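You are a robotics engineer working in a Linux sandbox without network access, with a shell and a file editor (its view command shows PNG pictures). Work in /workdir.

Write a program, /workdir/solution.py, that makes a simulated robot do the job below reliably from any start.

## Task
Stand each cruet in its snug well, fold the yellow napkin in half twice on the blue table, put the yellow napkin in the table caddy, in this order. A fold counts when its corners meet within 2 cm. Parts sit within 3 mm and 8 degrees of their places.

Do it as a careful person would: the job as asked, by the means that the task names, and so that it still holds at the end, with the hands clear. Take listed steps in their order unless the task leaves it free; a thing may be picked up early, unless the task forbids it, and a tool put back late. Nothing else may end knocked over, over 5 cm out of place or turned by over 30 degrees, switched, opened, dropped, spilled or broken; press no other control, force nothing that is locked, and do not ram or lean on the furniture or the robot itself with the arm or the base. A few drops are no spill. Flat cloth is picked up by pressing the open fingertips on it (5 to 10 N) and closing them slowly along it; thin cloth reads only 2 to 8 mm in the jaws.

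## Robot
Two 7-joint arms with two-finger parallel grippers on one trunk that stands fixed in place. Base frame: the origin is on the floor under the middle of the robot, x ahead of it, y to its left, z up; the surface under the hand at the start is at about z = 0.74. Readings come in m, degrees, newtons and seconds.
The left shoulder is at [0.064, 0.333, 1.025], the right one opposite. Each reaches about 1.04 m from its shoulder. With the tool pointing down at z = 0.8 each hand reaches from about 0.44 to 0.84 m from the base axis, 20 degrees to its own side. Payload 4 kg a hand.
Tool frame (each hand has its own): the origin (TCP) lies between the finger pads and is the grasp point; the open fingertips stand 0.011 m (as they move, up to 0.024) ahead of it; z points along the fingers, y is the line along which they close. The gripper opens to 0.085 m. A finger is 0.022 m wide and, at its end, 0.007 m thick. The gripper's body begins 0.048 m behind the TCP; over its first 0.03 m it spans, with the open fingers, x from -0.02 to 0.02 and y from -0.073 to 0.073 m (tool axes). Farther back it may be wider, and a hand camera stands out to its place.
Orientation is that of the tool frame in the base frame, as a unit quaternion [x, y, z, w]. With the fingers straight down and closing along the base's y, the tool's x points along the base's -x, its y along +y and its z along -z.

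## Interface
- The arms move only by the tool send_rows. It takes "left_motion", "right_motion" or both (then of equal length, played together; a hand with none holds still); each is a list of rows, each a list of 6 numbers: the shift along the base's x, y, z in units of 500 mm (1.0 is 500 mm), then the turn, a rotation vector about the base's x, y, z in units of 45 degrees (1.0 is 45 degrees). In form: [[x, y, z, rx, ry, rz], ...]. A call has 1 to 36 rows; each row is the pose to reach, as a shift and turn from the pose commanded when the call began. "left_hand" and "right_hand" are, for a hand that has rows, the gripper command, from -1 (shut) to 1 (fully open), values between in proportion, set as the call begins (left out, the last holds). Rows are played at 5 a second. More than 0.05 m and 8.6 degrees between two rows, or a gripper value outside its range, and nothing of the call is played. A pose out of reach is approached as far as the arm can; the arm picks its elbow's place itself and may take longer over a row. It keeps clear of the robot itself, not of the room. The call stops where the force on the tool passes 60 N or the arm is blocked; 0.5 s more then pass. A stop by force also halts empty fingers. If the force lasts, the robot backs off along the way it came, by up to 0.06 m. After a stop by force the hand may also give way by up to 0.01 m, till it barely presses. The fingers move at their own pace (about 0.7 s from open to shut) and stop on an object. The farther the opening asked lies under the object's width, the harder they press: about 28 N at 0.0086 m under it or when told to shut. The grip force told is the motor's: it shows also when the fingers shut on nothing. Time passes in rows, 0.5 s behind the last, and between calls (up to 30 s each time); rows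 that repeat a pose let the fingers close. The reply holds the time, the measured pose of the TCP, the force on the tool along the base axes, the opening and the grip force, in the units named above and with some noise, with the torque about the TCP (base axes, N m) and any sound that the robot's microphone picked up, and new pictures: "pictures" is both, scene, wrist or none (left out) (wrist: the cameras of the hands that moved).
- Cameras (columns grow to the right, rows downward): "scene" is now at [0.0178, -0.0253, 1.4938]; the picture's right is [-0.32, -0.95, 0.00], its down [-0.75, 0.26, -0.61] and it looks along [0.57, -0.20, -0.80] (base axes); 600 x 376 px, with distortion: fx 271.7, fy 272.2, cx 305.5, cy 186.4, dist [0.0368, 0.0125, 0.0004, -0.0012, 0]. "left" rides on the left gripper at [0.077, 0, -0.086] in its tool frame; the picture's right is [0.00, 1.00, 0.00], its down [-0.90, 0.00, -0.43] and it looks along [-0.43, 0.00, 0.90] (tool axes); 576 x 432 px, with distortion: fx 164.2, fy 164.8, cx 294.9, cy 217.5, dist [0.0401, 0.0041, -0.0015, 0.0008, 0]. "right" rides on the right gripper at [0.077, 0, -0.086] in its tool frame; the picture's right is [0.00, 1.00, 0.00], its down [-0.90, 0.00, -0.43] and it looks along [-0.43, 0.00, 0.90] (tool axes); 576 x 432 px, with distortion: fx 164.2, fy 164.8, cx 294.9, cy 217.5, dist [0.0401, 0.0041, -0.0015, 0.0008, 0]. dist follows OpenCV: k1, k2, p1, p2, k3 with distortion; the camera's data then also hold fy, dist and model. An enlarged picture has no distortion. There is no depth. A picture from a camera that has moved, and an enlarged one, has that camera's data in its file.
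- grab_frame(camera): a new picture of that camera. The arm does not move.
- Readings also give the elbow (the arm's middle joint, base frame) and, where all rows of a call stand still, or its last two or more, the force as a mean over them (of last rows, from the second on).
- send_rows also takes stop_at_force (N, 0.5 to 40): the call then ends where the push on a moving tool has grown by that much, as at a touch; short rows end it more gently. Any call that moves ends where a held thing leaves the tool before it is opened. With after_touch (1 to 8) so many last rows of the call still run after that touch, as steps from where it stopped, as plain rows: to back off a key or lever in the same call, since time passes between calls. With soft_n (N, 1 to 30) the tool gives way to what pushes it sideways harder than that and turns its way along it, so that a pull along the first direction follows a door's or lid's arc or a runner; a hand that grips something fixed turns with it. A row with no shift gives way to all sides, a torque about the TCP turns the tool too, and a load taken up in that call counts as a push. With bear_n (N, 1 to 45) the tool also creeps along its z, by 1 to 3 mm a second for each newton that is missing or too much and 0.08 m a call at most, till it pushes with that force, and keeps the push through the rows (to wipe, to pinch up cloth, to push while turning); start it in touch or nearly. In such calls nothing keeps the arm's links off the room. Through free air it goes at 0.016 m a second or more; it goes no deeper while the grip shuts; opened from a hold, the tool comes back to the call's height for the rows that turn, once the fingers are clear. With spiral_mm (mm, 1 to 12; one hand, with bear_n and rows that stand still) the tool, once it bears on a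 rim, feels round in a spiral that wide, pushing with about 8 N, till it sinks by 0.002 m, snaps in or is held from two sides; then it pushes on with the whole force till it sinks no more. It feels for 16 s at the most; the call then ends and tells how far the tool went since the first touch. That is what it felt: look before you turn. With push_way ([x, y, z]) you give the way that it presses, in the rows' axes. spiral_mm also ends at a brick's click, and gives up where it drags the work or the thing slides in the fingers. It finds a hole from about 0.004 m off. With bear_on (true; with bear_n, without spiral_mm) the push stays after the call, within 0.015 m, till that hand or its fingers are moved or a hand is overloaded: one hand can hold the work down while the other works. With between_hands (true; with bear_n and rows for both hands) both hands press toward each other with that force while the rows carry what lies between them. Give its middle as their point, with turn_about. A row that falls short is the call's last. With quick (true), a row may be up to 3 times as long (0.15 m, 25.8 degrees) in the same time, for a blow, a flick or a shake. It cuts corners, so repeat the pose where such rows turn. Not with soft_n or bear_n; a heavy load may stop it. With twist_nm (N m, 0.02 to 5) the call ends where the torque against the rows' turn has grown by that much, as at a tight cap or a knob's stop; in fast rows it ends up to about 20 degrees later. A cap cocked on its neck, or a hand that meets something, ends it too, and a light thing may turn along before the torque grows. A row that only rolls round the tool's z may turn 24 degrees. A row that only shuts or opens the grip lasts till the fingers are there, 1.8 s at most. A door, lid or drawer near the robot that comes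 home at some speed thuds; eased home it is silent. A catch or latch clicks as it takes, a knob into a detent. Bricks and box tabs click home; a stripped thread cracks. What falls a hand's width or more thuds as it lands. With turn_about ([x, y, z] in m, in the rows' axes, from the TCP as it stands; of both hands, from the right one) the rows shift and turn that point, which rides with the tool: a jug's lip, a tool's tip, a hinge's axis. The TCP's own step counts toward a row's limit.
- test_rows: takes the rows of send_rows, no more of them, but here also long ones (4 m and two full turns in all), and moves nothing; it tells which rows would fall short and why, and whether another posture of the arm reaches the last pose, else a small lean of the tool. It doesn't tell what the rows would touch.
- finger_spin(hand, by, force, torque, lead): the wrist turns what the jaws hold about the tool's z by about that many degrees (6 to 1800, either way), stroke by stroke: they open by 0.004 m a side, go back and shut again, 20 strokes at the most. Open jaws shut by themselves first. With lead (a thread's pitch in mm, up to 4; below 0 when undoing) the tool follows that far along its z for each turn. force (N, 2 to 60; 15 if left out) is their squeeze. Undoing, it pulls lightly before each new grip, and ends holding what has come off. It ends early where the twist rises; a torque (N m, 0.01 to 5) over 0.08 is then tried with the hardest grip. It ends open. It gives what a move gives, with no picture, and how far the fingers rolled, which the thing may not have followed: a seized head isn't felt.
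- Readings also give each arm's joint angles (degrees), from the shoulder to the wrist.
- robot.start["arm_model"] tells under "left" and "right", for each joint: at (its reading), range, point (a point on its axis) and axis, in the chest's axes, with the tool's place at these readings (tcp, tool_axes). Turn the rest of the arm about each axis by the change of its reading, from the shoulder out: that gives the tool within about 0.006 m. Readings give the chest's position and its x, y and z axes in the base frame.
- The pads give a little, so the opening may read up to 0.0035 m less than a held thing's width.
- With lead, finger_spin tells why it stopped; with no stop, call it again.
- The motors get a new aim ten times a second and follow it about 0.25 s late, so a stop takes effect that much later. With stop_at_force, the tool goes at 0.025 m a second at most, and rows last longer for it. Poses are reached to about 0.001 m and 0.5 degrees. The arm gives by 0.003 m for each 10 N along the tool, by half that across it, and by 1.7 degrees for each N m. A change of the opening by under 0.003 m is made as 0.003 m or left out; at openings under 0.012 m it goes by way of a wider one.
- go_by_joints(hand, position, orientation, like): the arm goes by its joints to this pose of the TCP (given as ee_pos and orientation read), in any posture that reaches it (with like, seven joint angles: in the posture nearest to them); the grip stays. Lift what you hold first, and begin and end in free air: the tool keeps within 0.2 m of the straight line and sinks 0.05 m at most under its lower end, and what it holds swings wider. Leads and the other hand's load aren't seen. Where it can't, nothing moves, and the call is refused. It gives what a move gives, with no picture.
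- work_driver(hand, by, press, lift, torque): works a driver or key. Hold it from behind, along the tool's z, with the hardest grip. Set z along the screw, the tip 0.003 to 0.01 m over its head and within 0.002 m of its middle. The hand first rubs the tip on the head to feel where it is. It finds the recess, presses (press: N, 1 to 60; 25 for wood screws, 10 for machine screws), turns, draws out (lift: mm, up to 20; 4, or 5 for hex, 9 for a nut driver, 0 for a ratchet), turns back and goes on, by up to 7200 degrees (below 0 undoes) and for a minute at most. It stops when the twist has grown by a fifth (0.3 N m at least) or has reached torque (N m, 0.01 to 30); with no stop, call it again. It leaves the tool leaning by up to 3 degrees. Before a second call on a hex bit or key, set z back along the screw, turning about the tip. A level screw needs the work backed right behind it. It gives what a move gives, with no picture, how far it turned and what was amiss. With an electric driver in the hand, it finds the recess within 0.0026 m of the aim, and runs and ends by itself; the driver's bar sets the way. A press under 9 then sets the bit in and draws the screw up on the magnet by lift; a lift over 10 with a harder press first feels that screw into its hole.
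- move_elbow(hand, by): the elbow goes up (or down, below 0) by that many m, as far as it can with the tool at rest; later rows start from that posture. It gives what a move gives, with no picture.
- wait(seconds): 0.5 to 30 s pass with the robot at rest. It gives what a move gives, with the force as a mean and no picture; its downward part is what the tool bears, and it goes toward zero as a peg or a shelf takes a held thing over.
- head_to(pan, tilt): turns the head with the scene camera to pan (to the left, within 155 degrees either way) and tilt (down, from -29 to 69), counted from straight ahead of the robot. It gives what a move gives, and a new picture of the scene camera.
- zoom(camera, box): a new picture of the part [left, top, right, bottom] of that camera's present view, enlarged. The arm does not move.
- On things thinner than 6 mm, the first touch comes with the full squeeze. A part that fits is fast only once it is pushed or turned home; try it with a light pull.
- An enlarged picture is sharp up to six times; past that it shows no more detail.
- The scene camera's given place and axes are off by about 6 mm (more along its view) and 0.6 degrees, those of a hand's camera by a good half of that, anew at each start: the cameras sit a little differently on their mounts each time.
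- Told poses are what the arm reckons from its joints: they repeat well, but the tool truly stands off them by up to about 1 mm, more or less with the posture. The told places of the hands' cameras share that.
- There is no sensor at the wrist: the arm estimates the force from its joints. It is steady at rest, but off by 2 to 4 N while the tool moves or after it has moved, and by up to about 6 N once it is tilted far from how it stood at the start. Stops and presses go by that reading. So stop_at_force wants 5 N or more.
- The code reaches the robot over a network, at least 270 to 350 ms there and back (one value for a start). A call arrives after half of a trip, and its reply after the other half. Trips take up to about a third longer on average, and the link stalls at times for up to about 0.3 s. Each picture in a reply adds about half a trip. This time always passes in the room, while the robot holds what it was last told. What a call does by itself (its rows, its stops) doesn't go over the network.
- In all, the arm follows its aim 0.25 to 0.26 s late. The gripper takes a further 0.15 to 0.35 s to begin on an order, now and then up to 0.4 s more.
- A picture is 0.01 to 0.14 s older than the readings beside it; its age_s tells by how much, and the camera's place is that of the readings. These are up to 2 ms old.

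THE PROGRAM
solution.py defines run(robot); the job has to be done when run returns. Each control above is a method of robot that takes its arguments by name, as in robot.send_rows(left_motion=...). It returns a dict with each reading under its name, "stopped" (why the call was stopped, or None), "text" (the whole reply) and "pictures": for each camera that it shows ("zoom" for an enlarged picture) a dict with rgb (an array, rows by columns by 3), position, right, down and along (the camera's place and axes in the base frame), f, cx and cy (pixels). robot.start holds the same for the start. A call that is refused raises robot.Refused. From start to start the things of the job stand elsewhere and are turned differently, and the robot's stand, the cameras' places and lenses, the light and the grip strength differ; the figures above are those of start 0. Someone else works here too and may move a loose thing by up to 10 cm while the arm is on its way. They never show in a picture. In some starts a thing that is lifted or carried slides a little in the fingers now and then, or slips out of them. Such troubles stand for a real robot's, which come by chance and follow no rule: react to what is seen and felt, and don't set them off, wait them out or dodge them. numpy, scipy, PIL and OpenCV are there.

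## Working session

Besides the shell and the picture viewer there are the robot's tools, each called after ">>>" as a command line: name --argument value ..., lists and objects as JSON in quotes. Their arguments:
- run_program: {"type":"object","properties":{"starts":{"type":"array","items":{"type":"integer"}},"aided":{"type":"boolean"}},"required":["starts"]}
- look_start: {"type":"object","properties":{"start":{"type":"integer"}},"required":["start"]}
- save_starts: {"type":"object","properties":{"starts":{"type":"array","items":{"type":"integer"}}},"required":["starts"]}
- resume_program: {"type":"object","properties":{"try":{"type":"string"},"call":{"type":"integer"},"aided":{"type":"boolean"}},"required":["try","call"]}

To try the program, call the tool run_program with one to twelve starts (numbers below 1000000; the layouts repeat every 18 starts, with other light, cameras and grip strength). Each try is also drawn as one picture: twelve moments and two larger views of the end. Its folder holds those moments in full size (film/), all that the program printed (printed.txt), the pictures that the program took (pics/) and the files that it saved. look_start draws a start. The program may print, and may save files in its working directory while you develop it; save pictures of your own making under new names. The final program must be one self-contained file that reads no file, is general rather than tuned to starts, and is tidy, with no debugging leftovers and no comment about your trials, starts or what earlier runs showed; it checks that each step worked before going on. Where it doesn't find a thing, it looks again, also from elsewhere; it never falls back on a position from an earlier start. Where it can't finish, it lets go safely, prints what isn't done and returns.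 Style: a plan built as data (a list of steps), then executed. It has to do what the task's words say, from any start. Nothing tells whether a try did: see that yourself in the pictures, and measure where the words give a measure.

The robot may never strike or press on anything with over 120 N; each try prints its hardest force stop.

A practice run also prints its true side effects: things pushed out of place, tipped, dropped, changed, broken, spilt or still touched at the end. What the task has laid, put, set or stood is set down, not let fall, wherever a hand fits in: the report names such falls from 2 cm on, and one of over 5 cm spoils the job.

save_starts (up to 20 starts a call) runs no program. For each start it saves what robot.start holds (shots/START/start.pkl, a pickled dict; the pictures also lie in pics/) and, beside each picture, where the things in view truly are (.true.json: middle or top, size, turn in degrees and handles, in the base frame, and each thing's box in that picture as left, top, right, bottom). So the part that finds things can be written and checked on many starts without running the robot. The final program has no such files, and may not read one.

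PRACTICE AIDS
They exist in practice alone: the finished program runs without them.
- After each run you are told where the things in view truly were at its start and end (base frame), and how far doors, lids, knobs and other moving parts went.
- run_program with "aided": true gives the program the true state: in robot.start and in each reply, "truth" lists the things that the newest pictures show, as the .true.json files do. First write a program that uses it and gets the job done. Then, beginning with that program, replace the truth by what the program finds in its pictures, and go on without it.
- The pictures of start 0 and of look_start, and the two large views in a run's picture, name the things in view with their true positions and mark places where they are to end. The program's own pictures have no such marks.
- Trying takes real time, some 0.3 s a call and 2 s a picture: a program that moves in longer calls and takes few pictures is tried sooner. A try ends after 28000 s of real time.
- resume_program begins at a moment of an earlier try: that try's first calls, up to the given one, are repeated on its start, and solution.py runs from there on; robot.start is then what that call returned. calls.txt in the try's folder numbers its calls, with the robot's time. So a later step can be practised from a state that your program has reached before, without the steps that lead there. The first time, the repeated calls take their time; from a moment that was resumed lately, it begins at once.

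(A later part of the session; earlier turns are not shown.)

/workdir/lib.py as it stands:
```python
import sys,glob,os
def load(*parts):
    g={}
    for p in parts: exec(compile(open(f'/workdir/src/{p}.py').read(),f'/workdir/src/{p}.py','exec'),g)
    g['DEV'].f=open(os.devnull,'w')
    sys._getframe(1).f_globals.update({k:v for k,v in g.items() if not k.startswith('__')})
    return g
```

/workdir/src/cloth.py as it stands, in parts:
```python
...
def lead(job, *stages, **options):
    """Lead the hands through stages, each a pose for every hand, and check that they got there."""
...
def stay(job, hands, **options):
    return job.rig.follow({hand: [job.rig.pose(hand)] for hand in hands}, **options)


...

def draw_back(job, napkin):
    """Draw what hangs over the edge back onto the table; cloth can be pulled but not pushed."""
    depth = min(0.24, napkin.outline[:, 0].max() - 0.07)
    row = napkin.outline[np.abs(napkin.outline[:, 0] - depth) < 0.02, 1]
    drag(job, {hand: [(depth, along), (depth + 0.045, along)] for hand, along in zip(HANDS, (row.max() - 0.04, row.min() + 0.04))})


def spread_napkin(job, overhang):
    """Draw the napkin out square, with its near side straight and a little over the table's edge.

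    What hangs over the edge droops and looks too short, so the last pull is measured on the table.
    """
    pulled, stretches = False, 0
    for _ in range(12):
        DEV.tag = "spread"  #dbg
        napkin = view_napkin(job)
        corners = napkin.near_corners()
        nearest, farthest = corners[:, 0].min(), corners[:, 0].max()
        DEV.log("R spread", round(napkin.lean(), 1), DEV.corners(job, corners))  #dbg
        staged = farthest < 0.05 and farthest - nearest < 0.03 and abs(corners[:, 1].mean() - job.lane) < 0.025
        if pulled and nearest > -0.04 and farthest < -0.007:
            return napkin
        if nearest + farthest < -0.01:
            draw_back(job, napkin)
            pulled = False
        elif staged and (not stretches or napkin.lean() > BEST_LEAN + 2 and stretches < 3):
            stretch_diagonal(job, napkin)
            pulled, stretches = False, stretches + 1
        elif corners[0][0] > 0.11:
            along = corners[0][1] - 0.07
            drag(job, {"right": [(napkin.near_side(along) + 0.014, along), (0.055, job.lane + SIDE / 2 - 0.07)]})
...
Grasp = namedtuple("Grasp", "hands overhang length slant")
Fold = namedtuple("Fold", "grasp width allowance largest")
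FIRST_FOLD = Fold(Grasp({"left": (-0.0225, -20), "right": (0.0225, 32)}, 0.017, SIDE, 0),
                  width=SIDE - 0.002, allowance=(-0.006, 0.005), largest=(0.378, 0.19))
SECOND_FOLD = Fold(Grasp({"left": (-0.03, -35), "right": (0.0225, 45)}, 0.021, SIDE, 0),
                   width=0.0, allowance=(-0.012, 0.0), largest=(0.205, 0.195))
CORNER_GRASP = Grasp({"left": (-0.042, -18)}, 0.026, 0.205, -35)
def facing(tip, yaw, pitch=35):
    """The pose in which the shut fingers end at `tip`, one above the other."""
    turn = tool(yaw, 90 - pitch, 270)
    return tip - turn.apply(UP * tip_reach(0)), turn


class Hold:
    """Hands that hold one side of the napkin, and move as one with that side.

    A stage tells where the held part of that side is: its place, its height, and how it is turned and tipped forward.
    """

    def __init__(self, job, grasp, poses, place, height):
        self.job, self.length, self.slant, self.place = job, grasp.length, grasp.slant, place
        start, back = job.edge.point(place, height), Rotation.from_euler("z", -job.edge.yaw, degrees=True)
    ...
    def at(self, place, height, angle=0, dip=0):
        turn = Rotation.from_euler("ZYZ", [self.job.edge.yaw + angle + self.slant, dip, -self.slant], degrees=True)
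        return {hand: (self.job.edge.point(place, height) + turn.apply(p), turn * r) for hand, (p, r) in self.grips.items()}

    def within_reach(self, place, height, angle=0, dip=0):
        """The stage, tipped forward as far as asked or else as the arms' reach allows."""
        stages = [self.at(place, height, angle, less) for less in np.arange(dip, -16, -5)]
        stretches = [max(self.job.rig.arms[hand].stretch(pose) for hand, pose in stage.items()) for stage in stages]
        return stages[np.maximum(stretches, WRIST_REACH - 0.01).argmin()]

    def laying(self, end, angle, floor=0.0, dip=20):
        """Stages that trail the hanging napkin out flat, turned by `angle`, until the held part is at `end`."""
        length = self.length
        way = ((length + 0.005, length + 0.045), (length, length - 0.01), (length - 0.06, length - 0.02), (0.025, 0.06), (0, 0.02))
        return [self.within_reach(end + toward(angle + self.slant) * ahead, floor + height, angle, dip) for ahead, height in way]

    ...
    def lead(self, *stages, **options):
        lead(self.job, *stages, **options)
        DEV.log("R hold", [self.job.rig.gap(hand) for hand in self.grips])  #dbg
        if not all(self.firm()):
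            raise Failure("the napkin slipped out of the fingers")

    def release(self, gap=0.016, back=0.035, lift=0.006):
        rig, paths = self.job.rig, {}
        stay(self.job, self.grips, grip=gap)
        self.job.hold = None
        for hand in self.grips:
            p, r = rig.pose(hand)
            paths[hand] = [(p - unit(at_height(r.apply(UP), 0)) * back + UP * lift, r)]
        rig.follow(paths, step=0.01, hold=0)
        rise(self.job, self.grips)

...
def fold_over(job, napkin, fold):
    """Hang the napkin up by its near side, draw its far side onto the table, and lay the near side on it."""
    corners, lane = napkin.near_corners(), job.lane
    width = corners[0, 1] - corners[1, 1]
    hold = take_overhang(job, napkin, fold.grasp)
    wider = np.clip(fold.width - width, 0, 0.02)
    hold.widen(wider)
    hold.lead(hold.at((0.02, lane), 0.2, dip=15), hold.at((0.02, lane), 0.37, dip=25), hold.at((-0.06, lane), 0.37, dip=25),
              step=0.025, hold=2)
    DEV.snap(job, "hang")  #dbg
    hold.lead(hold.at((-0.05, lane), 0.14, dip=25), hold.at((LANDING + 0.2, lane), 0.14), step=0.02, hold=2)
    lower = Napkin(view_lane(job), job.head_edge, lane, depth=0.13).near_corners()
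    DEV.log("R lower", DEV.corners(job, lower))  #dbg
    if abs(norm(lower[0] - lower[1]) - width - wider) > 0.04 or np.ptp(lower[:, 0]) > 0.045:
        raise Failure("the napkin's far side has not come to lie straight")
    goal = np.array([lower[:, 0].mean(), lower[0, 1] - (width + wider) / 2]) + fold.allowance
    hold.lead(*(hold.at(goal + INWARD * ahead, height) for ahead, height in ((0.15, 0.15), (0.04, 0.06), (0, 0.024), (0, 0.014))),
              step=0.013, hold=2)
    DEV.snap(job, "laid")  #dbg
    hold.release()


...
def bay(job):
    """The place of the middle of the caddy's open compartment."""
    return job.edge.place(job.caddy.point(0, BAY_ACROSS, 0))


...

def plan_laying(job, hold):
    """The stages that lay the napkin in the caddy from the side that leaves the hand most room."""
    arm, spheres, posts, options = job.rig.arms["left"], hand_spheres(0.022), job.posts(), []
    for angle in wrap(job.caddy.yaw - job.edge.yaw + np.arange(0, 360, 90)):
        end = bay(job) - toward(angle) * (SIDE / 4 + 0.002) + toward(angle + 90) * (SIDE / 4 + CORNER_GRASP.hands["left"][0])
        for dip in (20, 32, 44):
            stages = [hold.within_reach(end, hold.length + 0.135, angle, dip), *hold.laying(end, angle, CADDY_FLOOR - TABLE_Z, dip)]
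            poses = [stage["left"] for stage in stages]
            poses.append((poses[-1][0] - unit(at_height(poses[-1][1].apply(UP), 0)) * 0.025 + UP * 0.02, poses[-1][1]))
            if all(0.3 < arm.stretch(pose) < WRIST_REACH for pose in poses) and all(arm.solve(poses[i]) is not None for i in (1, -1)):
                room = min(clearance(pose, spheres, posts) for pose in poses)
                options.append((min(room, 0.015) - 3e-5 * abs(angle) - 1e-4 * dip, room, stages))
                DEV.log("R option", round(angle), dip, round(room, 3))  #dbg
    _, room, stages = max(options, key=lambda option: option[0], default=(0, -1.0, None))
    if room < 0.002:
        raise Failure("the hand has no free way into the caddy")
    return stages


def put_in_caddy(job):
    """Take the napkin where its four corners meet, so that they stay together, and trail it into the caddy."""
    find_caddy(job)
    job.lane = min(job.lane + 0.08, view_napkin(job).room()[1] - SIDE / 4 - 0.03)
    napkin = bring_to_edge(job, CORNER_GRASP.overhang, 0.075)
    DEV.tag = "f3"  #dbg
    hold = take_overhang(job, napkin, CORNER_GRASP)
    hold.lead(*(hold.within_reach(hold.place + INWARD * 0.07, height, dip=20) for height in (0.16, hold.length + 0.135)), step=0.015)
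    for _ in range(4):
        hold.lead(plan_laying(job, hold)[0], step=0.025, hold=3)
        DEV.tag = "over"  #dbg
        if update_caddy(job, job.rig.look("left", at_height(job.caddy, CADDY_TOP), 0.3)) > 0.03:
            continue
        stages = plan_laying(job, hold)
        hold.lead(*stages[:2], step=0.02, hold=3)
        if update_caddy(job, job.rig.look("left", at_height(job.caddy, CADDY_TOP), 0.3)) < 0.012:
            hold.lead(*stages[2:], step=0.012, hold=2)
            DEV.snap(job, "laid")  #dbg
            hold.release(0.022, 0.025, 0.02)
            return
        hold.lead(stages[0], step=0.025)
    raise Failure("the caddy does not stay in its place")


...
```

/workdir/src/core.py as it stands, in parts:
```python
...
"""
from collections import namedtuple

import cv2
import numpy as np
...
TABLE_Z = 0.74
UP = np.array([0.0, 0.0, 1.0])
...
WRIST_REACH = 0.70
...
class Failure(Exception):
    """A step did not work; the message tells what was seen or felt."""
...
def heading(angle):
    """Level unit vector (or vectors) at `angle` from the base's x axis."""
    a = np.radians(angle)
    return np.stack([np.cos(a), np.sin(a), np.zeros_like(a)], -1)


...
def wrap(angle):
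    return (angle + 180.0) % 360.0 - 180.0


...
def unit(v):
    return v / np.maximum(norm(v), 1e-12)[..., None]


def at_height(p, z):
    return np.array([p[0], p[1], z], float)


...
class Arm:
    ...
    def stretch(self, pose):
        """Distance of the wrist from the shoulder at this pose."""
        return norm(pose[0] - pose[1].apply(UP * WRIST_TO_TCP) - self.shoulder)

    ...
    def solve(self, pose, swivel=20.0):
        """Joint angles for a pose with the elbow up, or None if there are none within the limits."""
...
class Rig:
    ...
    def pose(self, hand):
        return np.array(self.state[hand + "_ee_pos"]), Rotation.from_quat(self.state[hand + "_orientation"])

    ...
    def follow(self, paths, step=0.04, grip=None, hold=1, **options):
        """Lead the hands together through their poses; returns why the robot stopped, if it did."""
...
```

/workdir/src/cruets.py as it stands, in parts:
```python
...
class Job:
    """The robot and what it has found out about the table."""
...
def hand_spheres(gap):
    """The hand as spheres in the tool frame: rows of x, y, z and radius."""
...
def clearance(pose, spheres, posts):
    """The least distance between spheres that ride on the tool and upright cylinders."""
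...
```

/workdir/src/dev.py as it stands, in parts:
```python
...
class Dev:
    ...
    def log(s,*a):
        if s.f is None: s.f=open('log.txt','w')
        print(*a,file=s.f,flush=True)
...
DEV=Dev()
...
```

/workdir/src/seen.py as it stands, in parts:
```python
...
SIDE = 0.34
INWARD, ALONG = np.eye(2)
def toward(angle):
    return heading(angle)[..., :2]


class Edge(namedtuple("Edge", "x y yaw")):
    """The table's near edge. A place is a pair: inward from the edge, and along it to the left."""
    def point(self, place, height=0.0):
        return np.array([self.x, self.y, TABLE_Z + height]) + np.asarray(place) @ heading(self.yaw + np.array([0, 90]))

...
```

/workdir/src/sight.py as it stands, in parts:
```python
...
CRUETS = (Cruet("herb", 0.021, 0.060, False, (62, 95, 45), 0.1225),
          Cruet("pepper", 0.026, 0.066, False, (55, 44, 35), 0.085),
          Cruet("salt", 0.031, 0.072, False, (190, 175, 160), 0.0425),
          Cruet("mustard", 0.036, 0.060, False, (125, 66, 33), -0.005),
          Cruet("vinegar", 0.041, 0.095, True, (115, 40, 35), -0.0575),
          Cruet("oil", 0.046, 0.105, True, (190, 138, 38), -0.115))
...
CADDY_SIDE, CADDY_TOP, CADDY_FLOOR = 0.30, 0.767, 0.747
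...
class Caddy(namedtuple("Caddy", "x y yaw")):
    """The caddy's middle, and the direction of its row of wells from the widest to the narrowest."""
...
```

View /workdir/my/a.png

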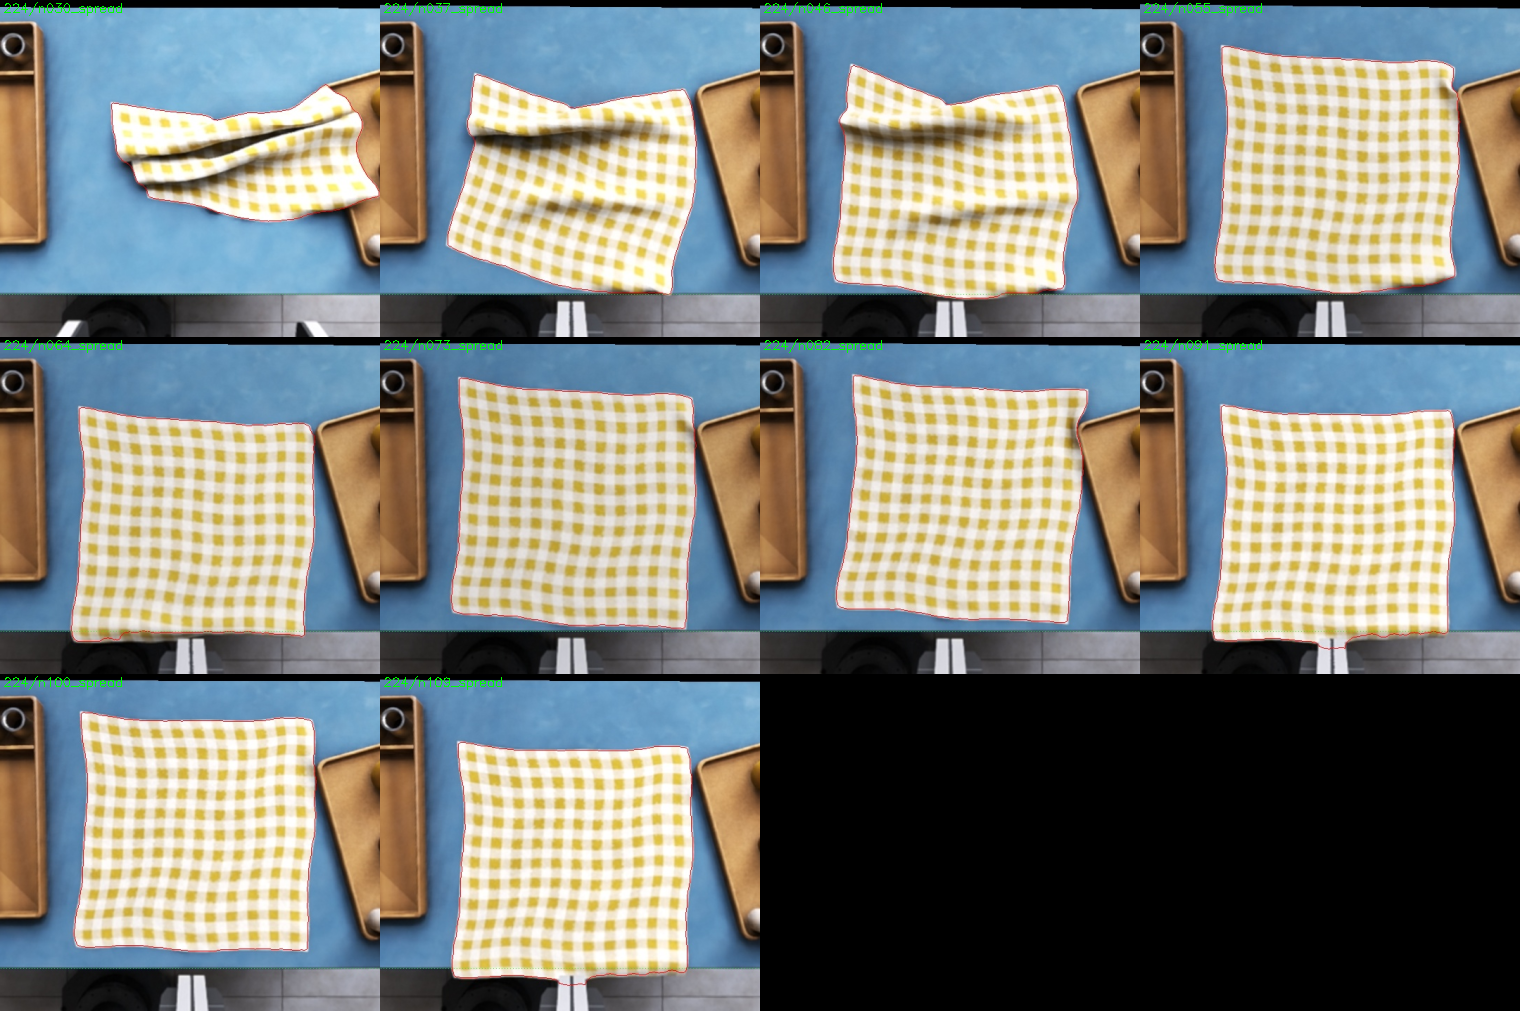

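```bash
cd /workdir && python - <<'E'
s=open('src/cloth.py').read()
def rep(a,b):
    global s
    assert s.count(a)==1,(s.count(a),a)
    s=s.replace(a,b)
rep("pulled, stretches = False, 0","pulled, stretches, droop = False, 0, -0.007")
rep("nearest > -0.04 and farthest < -0.007:","nearest > -0.04 and farthest < droop:")
rep("""            draw_back(job, napkin)
            pulled = False
""","""            draw_back(job, napkin)
            pulled, droop = False, 0.005
""")
rep("if nearest + farthest < -0.01:","if nearest + farthest < -0.01 or pulled and nearest < -0.008:")
rep('"grasp width allowance largest"','"grasp width allowance skew largest"')
rep("allowance=(-0.006, 0.005),","allowance=(-0.006, 0.007), skew=2.0,")
rep("allowance=(-0.012, 0.0),","allowance=(-0.012, 0.002), skew=0.0,")
rep("hold.at(goal + INWARD * ahead, height) for ahead, height in ((0.15, 0.15), (0.04, 0.06), (0, 0.024), (0, 0.014))),\n              step","hold.at(goal + INWARD * ahead, height, fold.skew)\n                for ahead, height in ((0.15, 0.15), (0.04, 0.06), (0, 0.024), (0, 0.014))), step")
rep('''    def release(self, gap=0.016, back=0.035, lift=0.006):
        rig, paths = self.job.rig, {}
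        stay(self.job, self.grips, grip=gap)
        self.job.hold = None
        for hand in self.grips:
            p, r = rig.pose(hand)
            paths[hand] = [(p - unit(at_height(r.apply(UP), 0)) * back + UP * lift, r)]
        rig.follow(paths, step=0.01, hold=0)
''','''    def release(self, gap=0.016, back=0.035, lift=0.006):
        stay(self.job, self.grips, grip=gap)
        self.job.hold = None
        self.job.rig.follow({hand: [withdrawn(self.job.rig.pose(hand), back, lift)] for hand in self.grips}, step=0.01, hold=0)
''')
rep('''class Hold:''','''def withdrawn(pose, back, lift):
    return pose[0] - at_height(pose[1].apply(UP), 0) * back + UP * lift, pose[1]


class Hold:''')
rep("def release(self, gap=0.016, back=0.035, lift=0.006)","def release(self, gap=0.016, back=0.043, lift=0.006)")
rep("np.arange(dip, -16, -5)","np.arange(dip, -21, -5)")
a=s.index("def plan_laying"); b=s.index("def put_in_caddy")
s=s[:a]+'''def plan_laying(job, hold):
    """The stages that lay the napkin in the caddy: squarely in its middle, as far as reach and cruets allow."""
    arm, spheres, posts, options = job.rig.arms["left"], hand_spheres(0.022), job.posts(), []
    yaw, aside = job.caddy.yaw - job.edge.yaw, SIDE / 4 + CORNER_GRASP.hands["left"][0]
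    for side, along, across, dip in product((0, 90, 180, 270), (0, -0.04, 0.04), (0, -0.014), (20, 32, 44)):
        angle = wrap(yaw + side)
        middle = bay(job) + toward(yaw) * along + toward(yaw + 90) * across
        stages = hold.laying(middle - toward(angle) * SIDE / 4 + toward(angle + 90) * aside, angle, CADDY_FLOOR - TABLE_Z, dip)
        poses = [stage["left"] for stage in stages] + [withdrawn(stages[-1]["left"], 0.04, 0.02)]
        overreach = max(0, max(arm.stretch(pose) for pose in poses) - WRIST_REACH)
        room = min(clearance(pose, spheres, posts) for pose in poses)
        if overreach < 0.025 and room > 0.002:
            cost = 3e-5 * abs(angle) + 1e-4 * dip + 0.05 * abs(along) + 0.2 * abs(across) + 0.5 * overreach
            options.append((cost - min(room, 0.015), len(options), stages))
            DEV.options[len(options) - 1] = (round(angle), along, across, dip, round(room, 3), round(overreach, 3))  #dbg
    for _, index, stages in sorted(options):
        if arm.solve(stages[-1]["left"]) is not None:
            DEV.log("R option", DEV.options[index]); DEV.chosen = DEV.options[index]  #dbg
            return stages
    raise Failure("the hand has no free way into the caddy")


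'''+s[b:]
rep('''        hold.lead(plan_laying(job, hold)[0], step=0.025, hold=3)
''','''        hold.lead(hold.within_reach(bay(job) - INWARD * 0.06, hold.length + 0.135, dip=20), step=0.025, hold=3)
''')
rep("hold.lead(*stages[:2], step=0.02, hold=3)","hold.lead(stages[0], step=0.02, hold=3)")
rep("hold.lead(*stages[2:], step=0.012, hold=2)","hold.lead(*stages[1:], step=0.012, hold=2)")
rep("hold.release(0.022, 0.025, 0.02)","hold.release(0.022, 0.04, 0.02)")
rep("        hold.lead(stages[0], step=0.025)\n","")
open('src/cloth.py','w').write(s)
s=open('src/core.py').read()
rep("from collections import namedtuple\n","from collections import namedtuple\nfrom itertools import product\n")
open('src/core.py','w').write(s)
open('src/dev.py','a').write("DEV.options = {}\n")
E
cat > t_lay.py <<'E'
from lib import *
import pickle,json,time,types
load('core','dev','sight','seen','cruets','cloth')
st=pickle.load(open('shots/0/start.pkl','rb'))
job=Job(types.SimpleNamespace(start=st)); job.stances={c:None for c in CRUETS}; job.seated=set(CRUETS)
rng=np.random.default_rng(0)
for k in range(18):
    T=[t for f in glob.glob(f'shots/{k}/pics/*scene*.true.json') for t in (lambda d:d if isinstance(d,list) else d.get('things',d))(json.load(open(f))) if t['name']=='table caddy' and 'centre' in t][0]
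    job.edge=Edge(0.39 if k in (2,3,5,11,17) else 0.44,0,0)
    tip=job.edge.point((0,-0.2),0.009); hold=Hold(job,CORNER_GRASP,{'left':facing(tip,-18)},np.array([-0.0235,-0.2]),0.009)
    out=[]
    for j in range(9):
        d=heading(j*45)*0.07*(j>0); job.caddy=Caddy(T['centre'][0]+d[0],T['centre'][1]+d[1],T.get('yaw',T.get('turn')))
        t=time.time()
        s0=job.rig.arms['left'].stretch(hold.within_reach(bay(job)-INWARD*0.06,0.34,dip=20)['left'])
        try: plan_laying(job,hold); out.append(str(DEV.chosen) if j==0 else '.' if s0<0.72 else '!')
        except Failure: out.append('X')
    print(k,np.round(job.caddy,2),' '.join(out),round(time.time()-t,1))
E
python t_lay.py 2>&1 | tail -20
```

```text
0 [  0.68   0.03 -91.  ] (-1, 0, 0, 20, 0.12, 0) . . . . . . . . 0.2
1 [0.76 0.05 0.  ] (0, 0, 0, 20, 0.045, 0) . . . . . . . . 0.2
2 [  0.68  -0.04 -88.  ] (2, 0, 0, 20, 0.12, 0) . . . . . . . . 0.3
3 [ 0.73 -0.04 12.  ] (12, 0, 0, 20, 0.045, 0) . . . . . . . . 0.3
4 [  0.74   0.08 -94.  ] (-4, 0, 0, 20, 0.12, 0) . . . . . . . . 0.3
5 [  0.7   -0.04 -88.  ] (2, 0, 0, 20, 0.12, 0) . . . . . . . . 0.2
6 [   0.73    0.04 -177.  ] (3, 0, 0, 20, 0.101, 0) . . . . . . . . 0.2
7 [0.77 0.06 9.  ] (9, 0, 0, 20, 0.045, 0) . . . . . . . . 0.2
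8 [  0.73   0.06 -89.  ] (1, 0, 0, 20, 0.12, 0) . . . . . . . . 0.2
9 [  0.74   0.09 -92.  ] (-2, 0, 0, 20, 0.12, 0) . . . . . . . . 0.2
10 [  0.69  -0.01 -94.  ] (-4, 0, 0, 20, 0.12, 0) . . . . . . . . 0.2
11 [   0.69   -0.04 -177.  ] (3, 0, 0, 20, 0.101, 0) . . . . . . . . 0.2
12 [  0.68  -0.02 -91.  ] (-1, 0, 0, 20, 0.12, 0) . . . . . . . . 0.2
13 [   0.75    0.06 -176.  ] (4, 0, 0, 20, 0.101, 0) . . . . . . . . 0.2
14 [  0.74   0.02 -99.  ] (-9, 0, 0, 20, 0.12, 0) . . . . . . . . 0.2
15 [ 0.69  0.08 82.  ] (82, 0, 0, 20, 0.045, 0) . . . . . . . . 0.2
16 [  0.75   0.06 -94.  ] (-4, 0, 0, 20, 0.12, 0) . . . . . . . . 0.2
17 [  0.69  -0.04 -88.  ] (2, 0, 0, 20, 0.12, 0) . . . . . . . . 0.2
```

```bash
cd /workdir && ls -d runs/*_start{7,29,31} | tr '\n' ' '; echo; grep -h "^LOWERED" runs/0{1,2}*_start*/log.txt | awk '{if ($3>0.004) printf "%s:%s ", $2,$3}' | cut -c1-900; echo; grep -l slipped runs/*/printed.txt | tr '\n' ' '; echo; grep -h "^found" runs/029*/log.txt | awk '{print $2,$3,$(NF-5),$(NF-4)}' | sed 's/[][]//g' | sort -k2 -n | head -12; grep -E "^found|FAIL" runs/029_start7/log.txt | cut -c1-150 | head -24
```

```text
runs/012_start7 runs/013_start29 runs/013_start31 runs/014_start29 runs/014_start31 runs/029_start7 runs/030_start29 runs/030_start31 
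herb:0.017 salt:0.0174 oil:0.0162 mustard:0.0182 vinegar:0.0219 oil:0.0153 salt:0.0379 vinegar:0.0153 vinegar:0.0169 salt:0.018 mustard:0.0186 oil:0.0198 herb:0.0181 mustard:0.0045 pepper:0.0185 salt:0.0197 mustard:0.0186 vinegar:0.0236 herb:0.0211 mustard:0.0191 salt:0.0398 mustard:0.0141 mustard:0.0106 

runs/014_start31/printed.txt runs/029_start7/printed.txt 
vinegar 0.55 0.7462 0.69
vinegar 0.59 0.7456 0.78
vinegar 0.59 0.7458 0.77
vinegar 0.6 0.7457 0.77
herb 0.65 0.7403 0.93
herb 0.7 0.87 err
pepper 0.73 0.7465 0.83
herb 0.74 0.7469 0.83
vinegar 0.75 0.7453 0.81
pepper 0.76 0.7468 0.84
herb 0.78 0.83 err
vinegar 0.78 0.63 err
found salt 1.0 [ 0.6601 -0.6346  0.7463] 0.88 err [1.1 0.4 0.3]
found mustard 0.98 [ 0.6293 -0.5688  0.7465] 0.89 err [1.3 1.2 0.5]
found oil 0.97 [ 0.5353 -0.585   0.7459] 0.91 err [0.3 2.  0.4]
found vinegar 0.97 [ 0.733  -0.6657  0.7453] 0.75 err [ 1.  -0.7 -0.2]
found pepper 0.92 [ 0.6119 -0.6252  0.746 ] 0.87 err [0.9 0.8 0. ]
found herb 0.65 [ 0.4923 -0.7062  0.7403] 0.93 err [-0.7  2.8  0.3]
R FAIL stand cruet 4 of 6 in its well the vinegar cruet slipped out of the fingers
R FAIL stand cruet 4 of 6 in its well not found: vinegar
found vinegar 0.55 [0.6213 0.1651 0.7462] 0.69 err [-110.7  757.1   27.7]
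R FAIL stand cruet 4 of 6 in its well the vinegar cruet is no longer where it stood
found vinegar 0.59 [0.6245 0.168  0.7458] 0.77 err [-107.5  760.    27.3]
R FAIL stand cruet 4 of 6 in its well the vinegar cruet was not grasped: the fingers read 0 mm
found vinegar 0.6 [0.6246 0.1678 0.7457] 0.77 err [-107.4  759.8   27.2]
R FAIL stand cruet 4 of 6 in its well the vinegar cruet is no longer where it stood
found vinegar 0.59 [0.6245 0.168  0.7456] 0.78 err [-107.5  760.    27.1]
R FAIL stand cruet 4 of 6 in its well the vinegar cruet is no longer where it stood
```

```bash
cd /workdir; ls; wc -l src/*.py; cat src/core.py
```

```text
base.py
lg.py
lib.py
log.txt
m3.py
m4.py
mk.py
mont.py
mont2.py
mv.py
my
nv.py
old
pics
runs
shots
solution.py
src
start0
t1.py
t10.py
t11.py
t12.py
t13.py
t2.py
t3.py
t4.py
t5.py
t6.py
t7.py
t8.py
t9.py
t_lay.py
t_mask.py
tmpv
v.py
    89 src/cl.py
    22 src/cl2.py
    90 src/cl3.py
    40 src/cl4.py
   448 src/cloth.py
   262 src/cloth_v1.py
   428 src/cloth_v2.py
   297 src/core.py
   390 src/cruets.py
    56 src/dev.py
    60 src/main.py
    10 src/main0.py
   158 src/seen.py
   286 src/sight.py
   123 src/x1.py
    23 src/x10.py
    14 src/x11.py
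    41 src/x12.py
    51 src/x2.py
    29 src/x3.py
    13 src/x4.py
    39 src/x5.py
    48 src/x6.py
     6 src/x7.py
    20 src/x8.py
    37 src/x9.py
  3080 total
"""Stand six cruets in their wells, fold the napkin in half twice and lay it in the caddy.

Lengths are in metres and angles in degrees, in the robot's base frame. A pose is a pair of a
position and a rotation. The plan is a list of steps, built in `build_plan` and worked off in `run`.
"""
from collections import namedtuple
from itertools import product

import cv2
import numpy as np
from scipy import ndimage
from scipy.optimize import least_squares
from scipy.spatial.transform import Rotation

TABLE_Z = 0.74
UP = np.array([0.0, 0.0, 1.0])
HANDS = ("left", "right")
FULL_GAP = 0.085
WRIST_TO_TCP = 0.3095
WRIST_REACH = 0.70
HAND_CAMERA = np.array([0.077, 0.0, -0.086])
FREE_Z = 0.93


class Failure(Exception):
    """A step did not work; the message tells what was seen or felt."""


# ---------------------------------------------------------------- geometry

def heading(angle):
    """Level unit vector (or vectors) at `angle` from the base's x axis."""
    a = np.radians(angle)
    return np.stack([np.cos(a), np.sin(a), np.zeros_like(a)], -1)


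def angle_of(v):
    return float(np.degrees(np.arctan2(v[1], v[0])))


def wrap(angle):
    return (angle + 180.0) % 360.0 - 180.0


def norm(v):
    return np.linalg.norm(v, axis=-1)


def unit(v):
    return v / np.maximum(norm(v), 1e-12)[..., None]


def at_height(p, z):
    return np.array([p[0], p[1], z], float)


def tool(yaw, tilt, roll=180.0):
    """Fingers down, leaning by `tilt` toward `yaw`; with roll 180 the camera leads."""
    return Rotation.from_euler("ZYZ", [yaw, 180.0 - tilt, roll], degrees=True)


def raised(pose, z):
    """The pose, lifted to height z if it is lower."""
    return at_height(pose[0], max(z, pose[0][2])), pose[1]


def viewpoint(target, distance, yaw, tilt, roll=180.0):
    """The pose in which a hand's camera sees `target` well clear of the fingers."""
    turn = tool(yaw, tilt, roll)
    return target - turn.apply(HAND_CAMERA + UP * distance), turn


def tip_reach(gap):
    """How far the fingertips stand ahead of the TCP at this opening."""
    return 0.024 - 0.013 * (gap / FULL_GAP) ** 2


# ---------------------------------------------------------------- pictures

class View:
    """An enlarged, distortion-free picture with its pinhole camera."""

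    def __init__(self, rgb, origin, axes, focal, centre):
        self.rgb, self.origin, self.axes, self.focal, self.centre = rgb, origin, axes, focal, centre

    def corrected(self, error):
        """The same picture with the camera shifted by error[:3] and turned by error[3:]."""
        axes = Rotation.from_rotvec(error[3:]).as_matrix() @ self.axes
        return View(self.rgb, self.origin + error[:3] @ self.axes, axes, self.focal, self.centre)

    def coarse(self, point, cell):
        """The picture shrunk until a pixel is at least `cell` wide at the distance of `point`."""
        scale = min(1.0, norm(point - self.origin) / self.focal / cell)
        rgb = cv2.resize(self.rgb, None, fx=scale, fy=scale, interpolation=cv2.INTER_AREA)
        return View(rgb, self.origin, self.axes, self.focal * scale, (self.centre + 0.5) * scale - 0.5)

    def pixels(self, points):
        d = (points - self.origin) @ self.axes.T
        return self.centre + self.focal * d[..., :2] / np.maximum(d[..., 2:], 1e-3)

    def inside(self, pixels, margin=2):
        size = np.array(self.rgb.shape[1::-1])
        return np.all((pixels >= margin) & (pixels < size - margin), -1)

    def on_plane(self, pixels, z):
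        """Where the rays through these pixels meet the level plane at height z."""
        x = (pixels - self.centre) / self.focal
        rays = np.concatenate([x, np.ones_like(x[..., :1])], -1) @ self.axes
        return self.origin + rays * (z - self.origin[2]) / rays[..., 2:]


def sample(image, pixels):
    """Values of an image at a two-dimensional array of pixel places."""
    return cv2.remap(image, pixels.astype(np.float32), None, cv2.INTER_LINEAR, borderMode=cv2.BORDER_REPLICATE)


# ---------------------------------------------------------------- the robot

class Arm:
    """Kinematics of one arm, from the robot's own model of it."""

    def __init__(self, start, hand):
        model, chest = start["arm_model"][hand], np.array(start["chest position"])
        self.side = 1 if hand == "left" else -1
        self.home = np.radians(model["at"])
        self.limits = np.array(model["range"])
        self.points = np.array(model["point"]) + chest
        self.axes = unit(np.array(model["axis"]))
        self.tcp = np.array(model["tcp"]) + chest
        self.frame = Rotation.from_matrix(np.array(model["tool_axes"]).T).as_matrix()
        self.shoulder = self.points[1]

    def bearing(self, point):
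        return angle_of(point - self.shoulder)

    def stretch(self, pose):
        """Distance of the wrist from the shoulder at this pose."""
        return norm(pose[0] - pose[1].apply(UP * WRIST_TO_TCP) - self.shoulder)

    def forward(self, joints):
        turn, shift, points, axes = np.eye(3), np.zeros(3), [], []
        for point, axis, change in zip(self.points, self.axes, joints - self.home):
            points.append(turn @ point + shift)
            axes.append(turn @ axis)
            step = cv2.Rodrigues(axes[-1] * change)[0]
            turn, shift = step @ turn, step @ (shift - points[-1]) + points[-1]
        return turn @ self.tcp + shift, turn @ self.frame, np.array(points), np.array(axes)

    def swivel(self, points):
        """How far the elbow leans outward from straight above the shoulder-wrist line."""
        line = unit(points[5] - points[1])
        aside = unit(np.cross(UP, line))
        elbow = points[3] - points[1]
        return self.side * np.arctan2(elbow @ aside, elbow @ np.cross(line, aside))

    def solve(self, pose, swivel=20.0):
        """Joint angles for a pose with the elbow up, or None if there are none within the limits."""
        goal, frame, lean = pose[0], pose[1].as_matrix(), np.radians(swivel)
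        toward = np.radians(self.bearing(goal - frame[:, 2] * WRIST_TO_TCP))
        joints = np.array([-self.side * toward - lean, 0.8, -lean, 1.3, lean, 0.9, 0.0])
        _, now, _, axes = self.forward(joints)
        d = now.T @ frame
        joints[6] = np.arctan2(d[1, 0] - d[0, 1], d[0, 0] + d[1, 1]) * np.sign(axes[6] @ now[:, 2])
        for _ in range(30):
            tcp, now, points, axes = self.forward(joints)
            turn = cv2.Rodrigues(frame @ now.T)[0].ravel()
            miss = np.r_[goal - tcp, 0.3 * turn, 0.1 * (lean - self.swivel(points))]
            if np.abs(miss).max() < 5e-4:
                angles = wrap(np.degrees(joints))
                free = (angles > self.limits[:, 0] + 4) & (angles < self.limits[:, 1] - 4)
                return angles if free.all() else None
            slopes = np.vstack([np.cross(axes, tcp - points).T, 0.3 * axes.T, np.zeros(7)])
            for i in range(4):
                moved = points.copy()
                moved[i + 1:] += 1e-4 * np.cross(axes[i], points[i + 1:] - points[i])
                slopes[6, i] = 1e3 * (self.swivel(moved) - self.swivel(points))
            step = np.linalg.solve(slopes.T @ slopes + 1e-5 * np.eye(7), slopes.T @ miss)
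            joints = joints + step * min(1.0, 0.4 / np.abs(step).max())
        return None


class Rig:
    """The robot with its latest readings: moves in base coordinates, and calibrated views."""

    def __init__(self, robot):
        self.robot, self.state = robot, robot.start
        self.arms = {hand: Arm(robot.start, hand) for hand in HANDS}
        self.lenses = {name: self.view_of(picture) for name, picture in robot.start["pictures"].items()}
        self.start_poses = {hand: self.pose(hand) for hand in HANDS}
        self.camera_errors = {name: np.zeros(6) for name in self.lenses}

    @staticmethod
    def view_of(picture):
        axes = np.array([picture["right"], picture["down"], picture["along"]], float)
        return View(picture["rgb"], np.array(picture["position"], float), axes, picture["f"],
                    np.array([picture["cx"], picture["cy"]]))

    def call(self, name, **arguments):
        reply = getattr(self.robot, name)(**arguments)
        if "left_ee_pos" in reply:
            self.state = reply
        DEV.called(self, name, arguments, reply)  #dbg
        return reply

    def pose(self, hand):
        return np.array(self.state[hand + "_ee_pos"]), Rotation.from_quat(self.state[hand + "_orientation"])

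    def gap(self, hand):
        return self.state[hand + "_finger_gap"]

    def follow(self, paths, step=0.04, grip=None, hold=1, **options):
        """Lead the hands together through their poses; returns why the robot stopped, if it did."""
        rows = {hand: [self.pose(hand)] for hand in paths}
        for goals in zip(*paths.values()):
            legs = [(rows[hand][-1], p - rows[hand][-1][0], (r * rows[hand][-1][1].inv()).as_rotvec())
                    for hand, (p, r) in zip(paths, goals)]
            count = int(max(max(norm(shift) / step, np.degrees(norm(turn)) / 7) for _, shift, turn in legs)) + 1
            for hand, ((p, r), shift, turn) in zip(paths, legs):
                rows[hand] += [(p + shift * k / count, Rotation.from_rotvec(turn * k / count) * r)
                               for k in range(1, count + 1)]
        rows = {hand: poses[1:] + poses[-1:] * hold for hand, poses in rows.items()}
        for first in range(0, len(next(iter(rows.values()))), 36):
            if first and not all(self.arrived(hand, poses[first - 1], 0.01) for hand, poses in rows.items()):
                return "a hand fell short"
            arguments = dict(options)
            for hand, poses in rows.items():
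                p0, r0 = self.pose(hand)
                arguments[hand + "_motion"] = [
                    np.r_[(p - p0) / 0.5, (r * r0.inv()).as_rotvec(degrees=True) / 45].tolist()
                    for p, r in poses[first:first + 36]]
                if grip is not None:
                    arguments[hand + "_hand"] = float(np.clip(2 * grip / FULL_GAP - 1, -1, 1))
            stopped = self.call("send_rows", **arguments)["stopped"]
            if stopped:
                return stopped
        return None

    def move(self, hand, *poses, **options):
        return self.follow({hand: poses}, **options)

    def shift(self, hand, by, **options):
        p, r = self.pose(hand)
        return self.move(hand, (p + by, r), **options)

    def grip(self, hand, gap):
        return self.shift(hand, np.zeros(3), grip=gap, hold=0)

    def arrived(self, hand, pose, within=0.005):
        p, r = self.pose(hand)
        return norm(p - pose[0]) < within and np.degrees((r * pose[1].inv()).magnitude()) < 4

    def swing(self, hand, pose):
        """Rise into free air, go by the joints into the posture with the elbow up, and come down."""
        if self.pose(hand)[0][2] < FREE_Z - 0.02:
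            self.move(hand, raised(self.pose(hand), FREE_Z), hold=0)
        above = raised(pose, FREE_Z)
        for swivel in (20, 0, 40, -20):
            joints = self.arms[hand].solve(above, swivel)
            if joints is None:
                continue
            try:
                self.call("go_by_joints", hand=hand, position=above[0].tolist(),
                          orientation=above[1].as_quat().tolist(), like=joints.tolist())
                break
            except self.robot.Refused:
                DEV.log("refused swing", swivel)  #dbg
                continue
        if not self.arrived(hand, pose):
            self.move(hand, above, pose)
        return self.arrived(hand, pose, 0.02)

    def turn_head(self, point):
        sight = point - self.lenses["scene"].origin
        tilt = float(np.degrees(np.arctan2(-sight[2], norm(sight[:2]))))
        reply = self.call("head_to", pan=angle_of(sight), tilt=min(tilt, 68.0))
        self.lenses["scene"] = self.view_of(reply["pictures"]["scene"])

    def camera(self, name):
        """The whole view of a camera from where it is now, without a picture."""
        lens = self.lenses[name]
        if name not in HANDS:
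            return lens
        (p0, r0), (p, r) = self.start_poses[name], self.pose(name)
        turn = r * r0.inv()
        return View(lens.rgb, p + turn.apply(lens.origin - p0), turn.apply(lens.axes), lens.focal, lens.centre)

    def look(self, name, point, radius):
        """An enlarged picture of what lies within `radius` of a point."""
        whole = self.camera(name)
        size = np.array(whole.rgb.shape[1::-1])
        corners = whole.pixels(point + radius * np.vstack([heading(np.arange(0, 360, 45)), UP * 0.5]))
        low, high = corners.min(0), corners.max(0)
        half = size / 2 * np.clip(((high - low) / size).max(), 1 / 6, 1)
        middle = np.clip((low + high) / 2, half, size - half)
        box = np.r_[middle - half, middle + half].round().astype(int).tolist()
        picture = self.call("zoom", camera=name, box=box)["pictures"]["zoom"]
        return self.view_of(picture).corrected(self.camera_errors[name])
```

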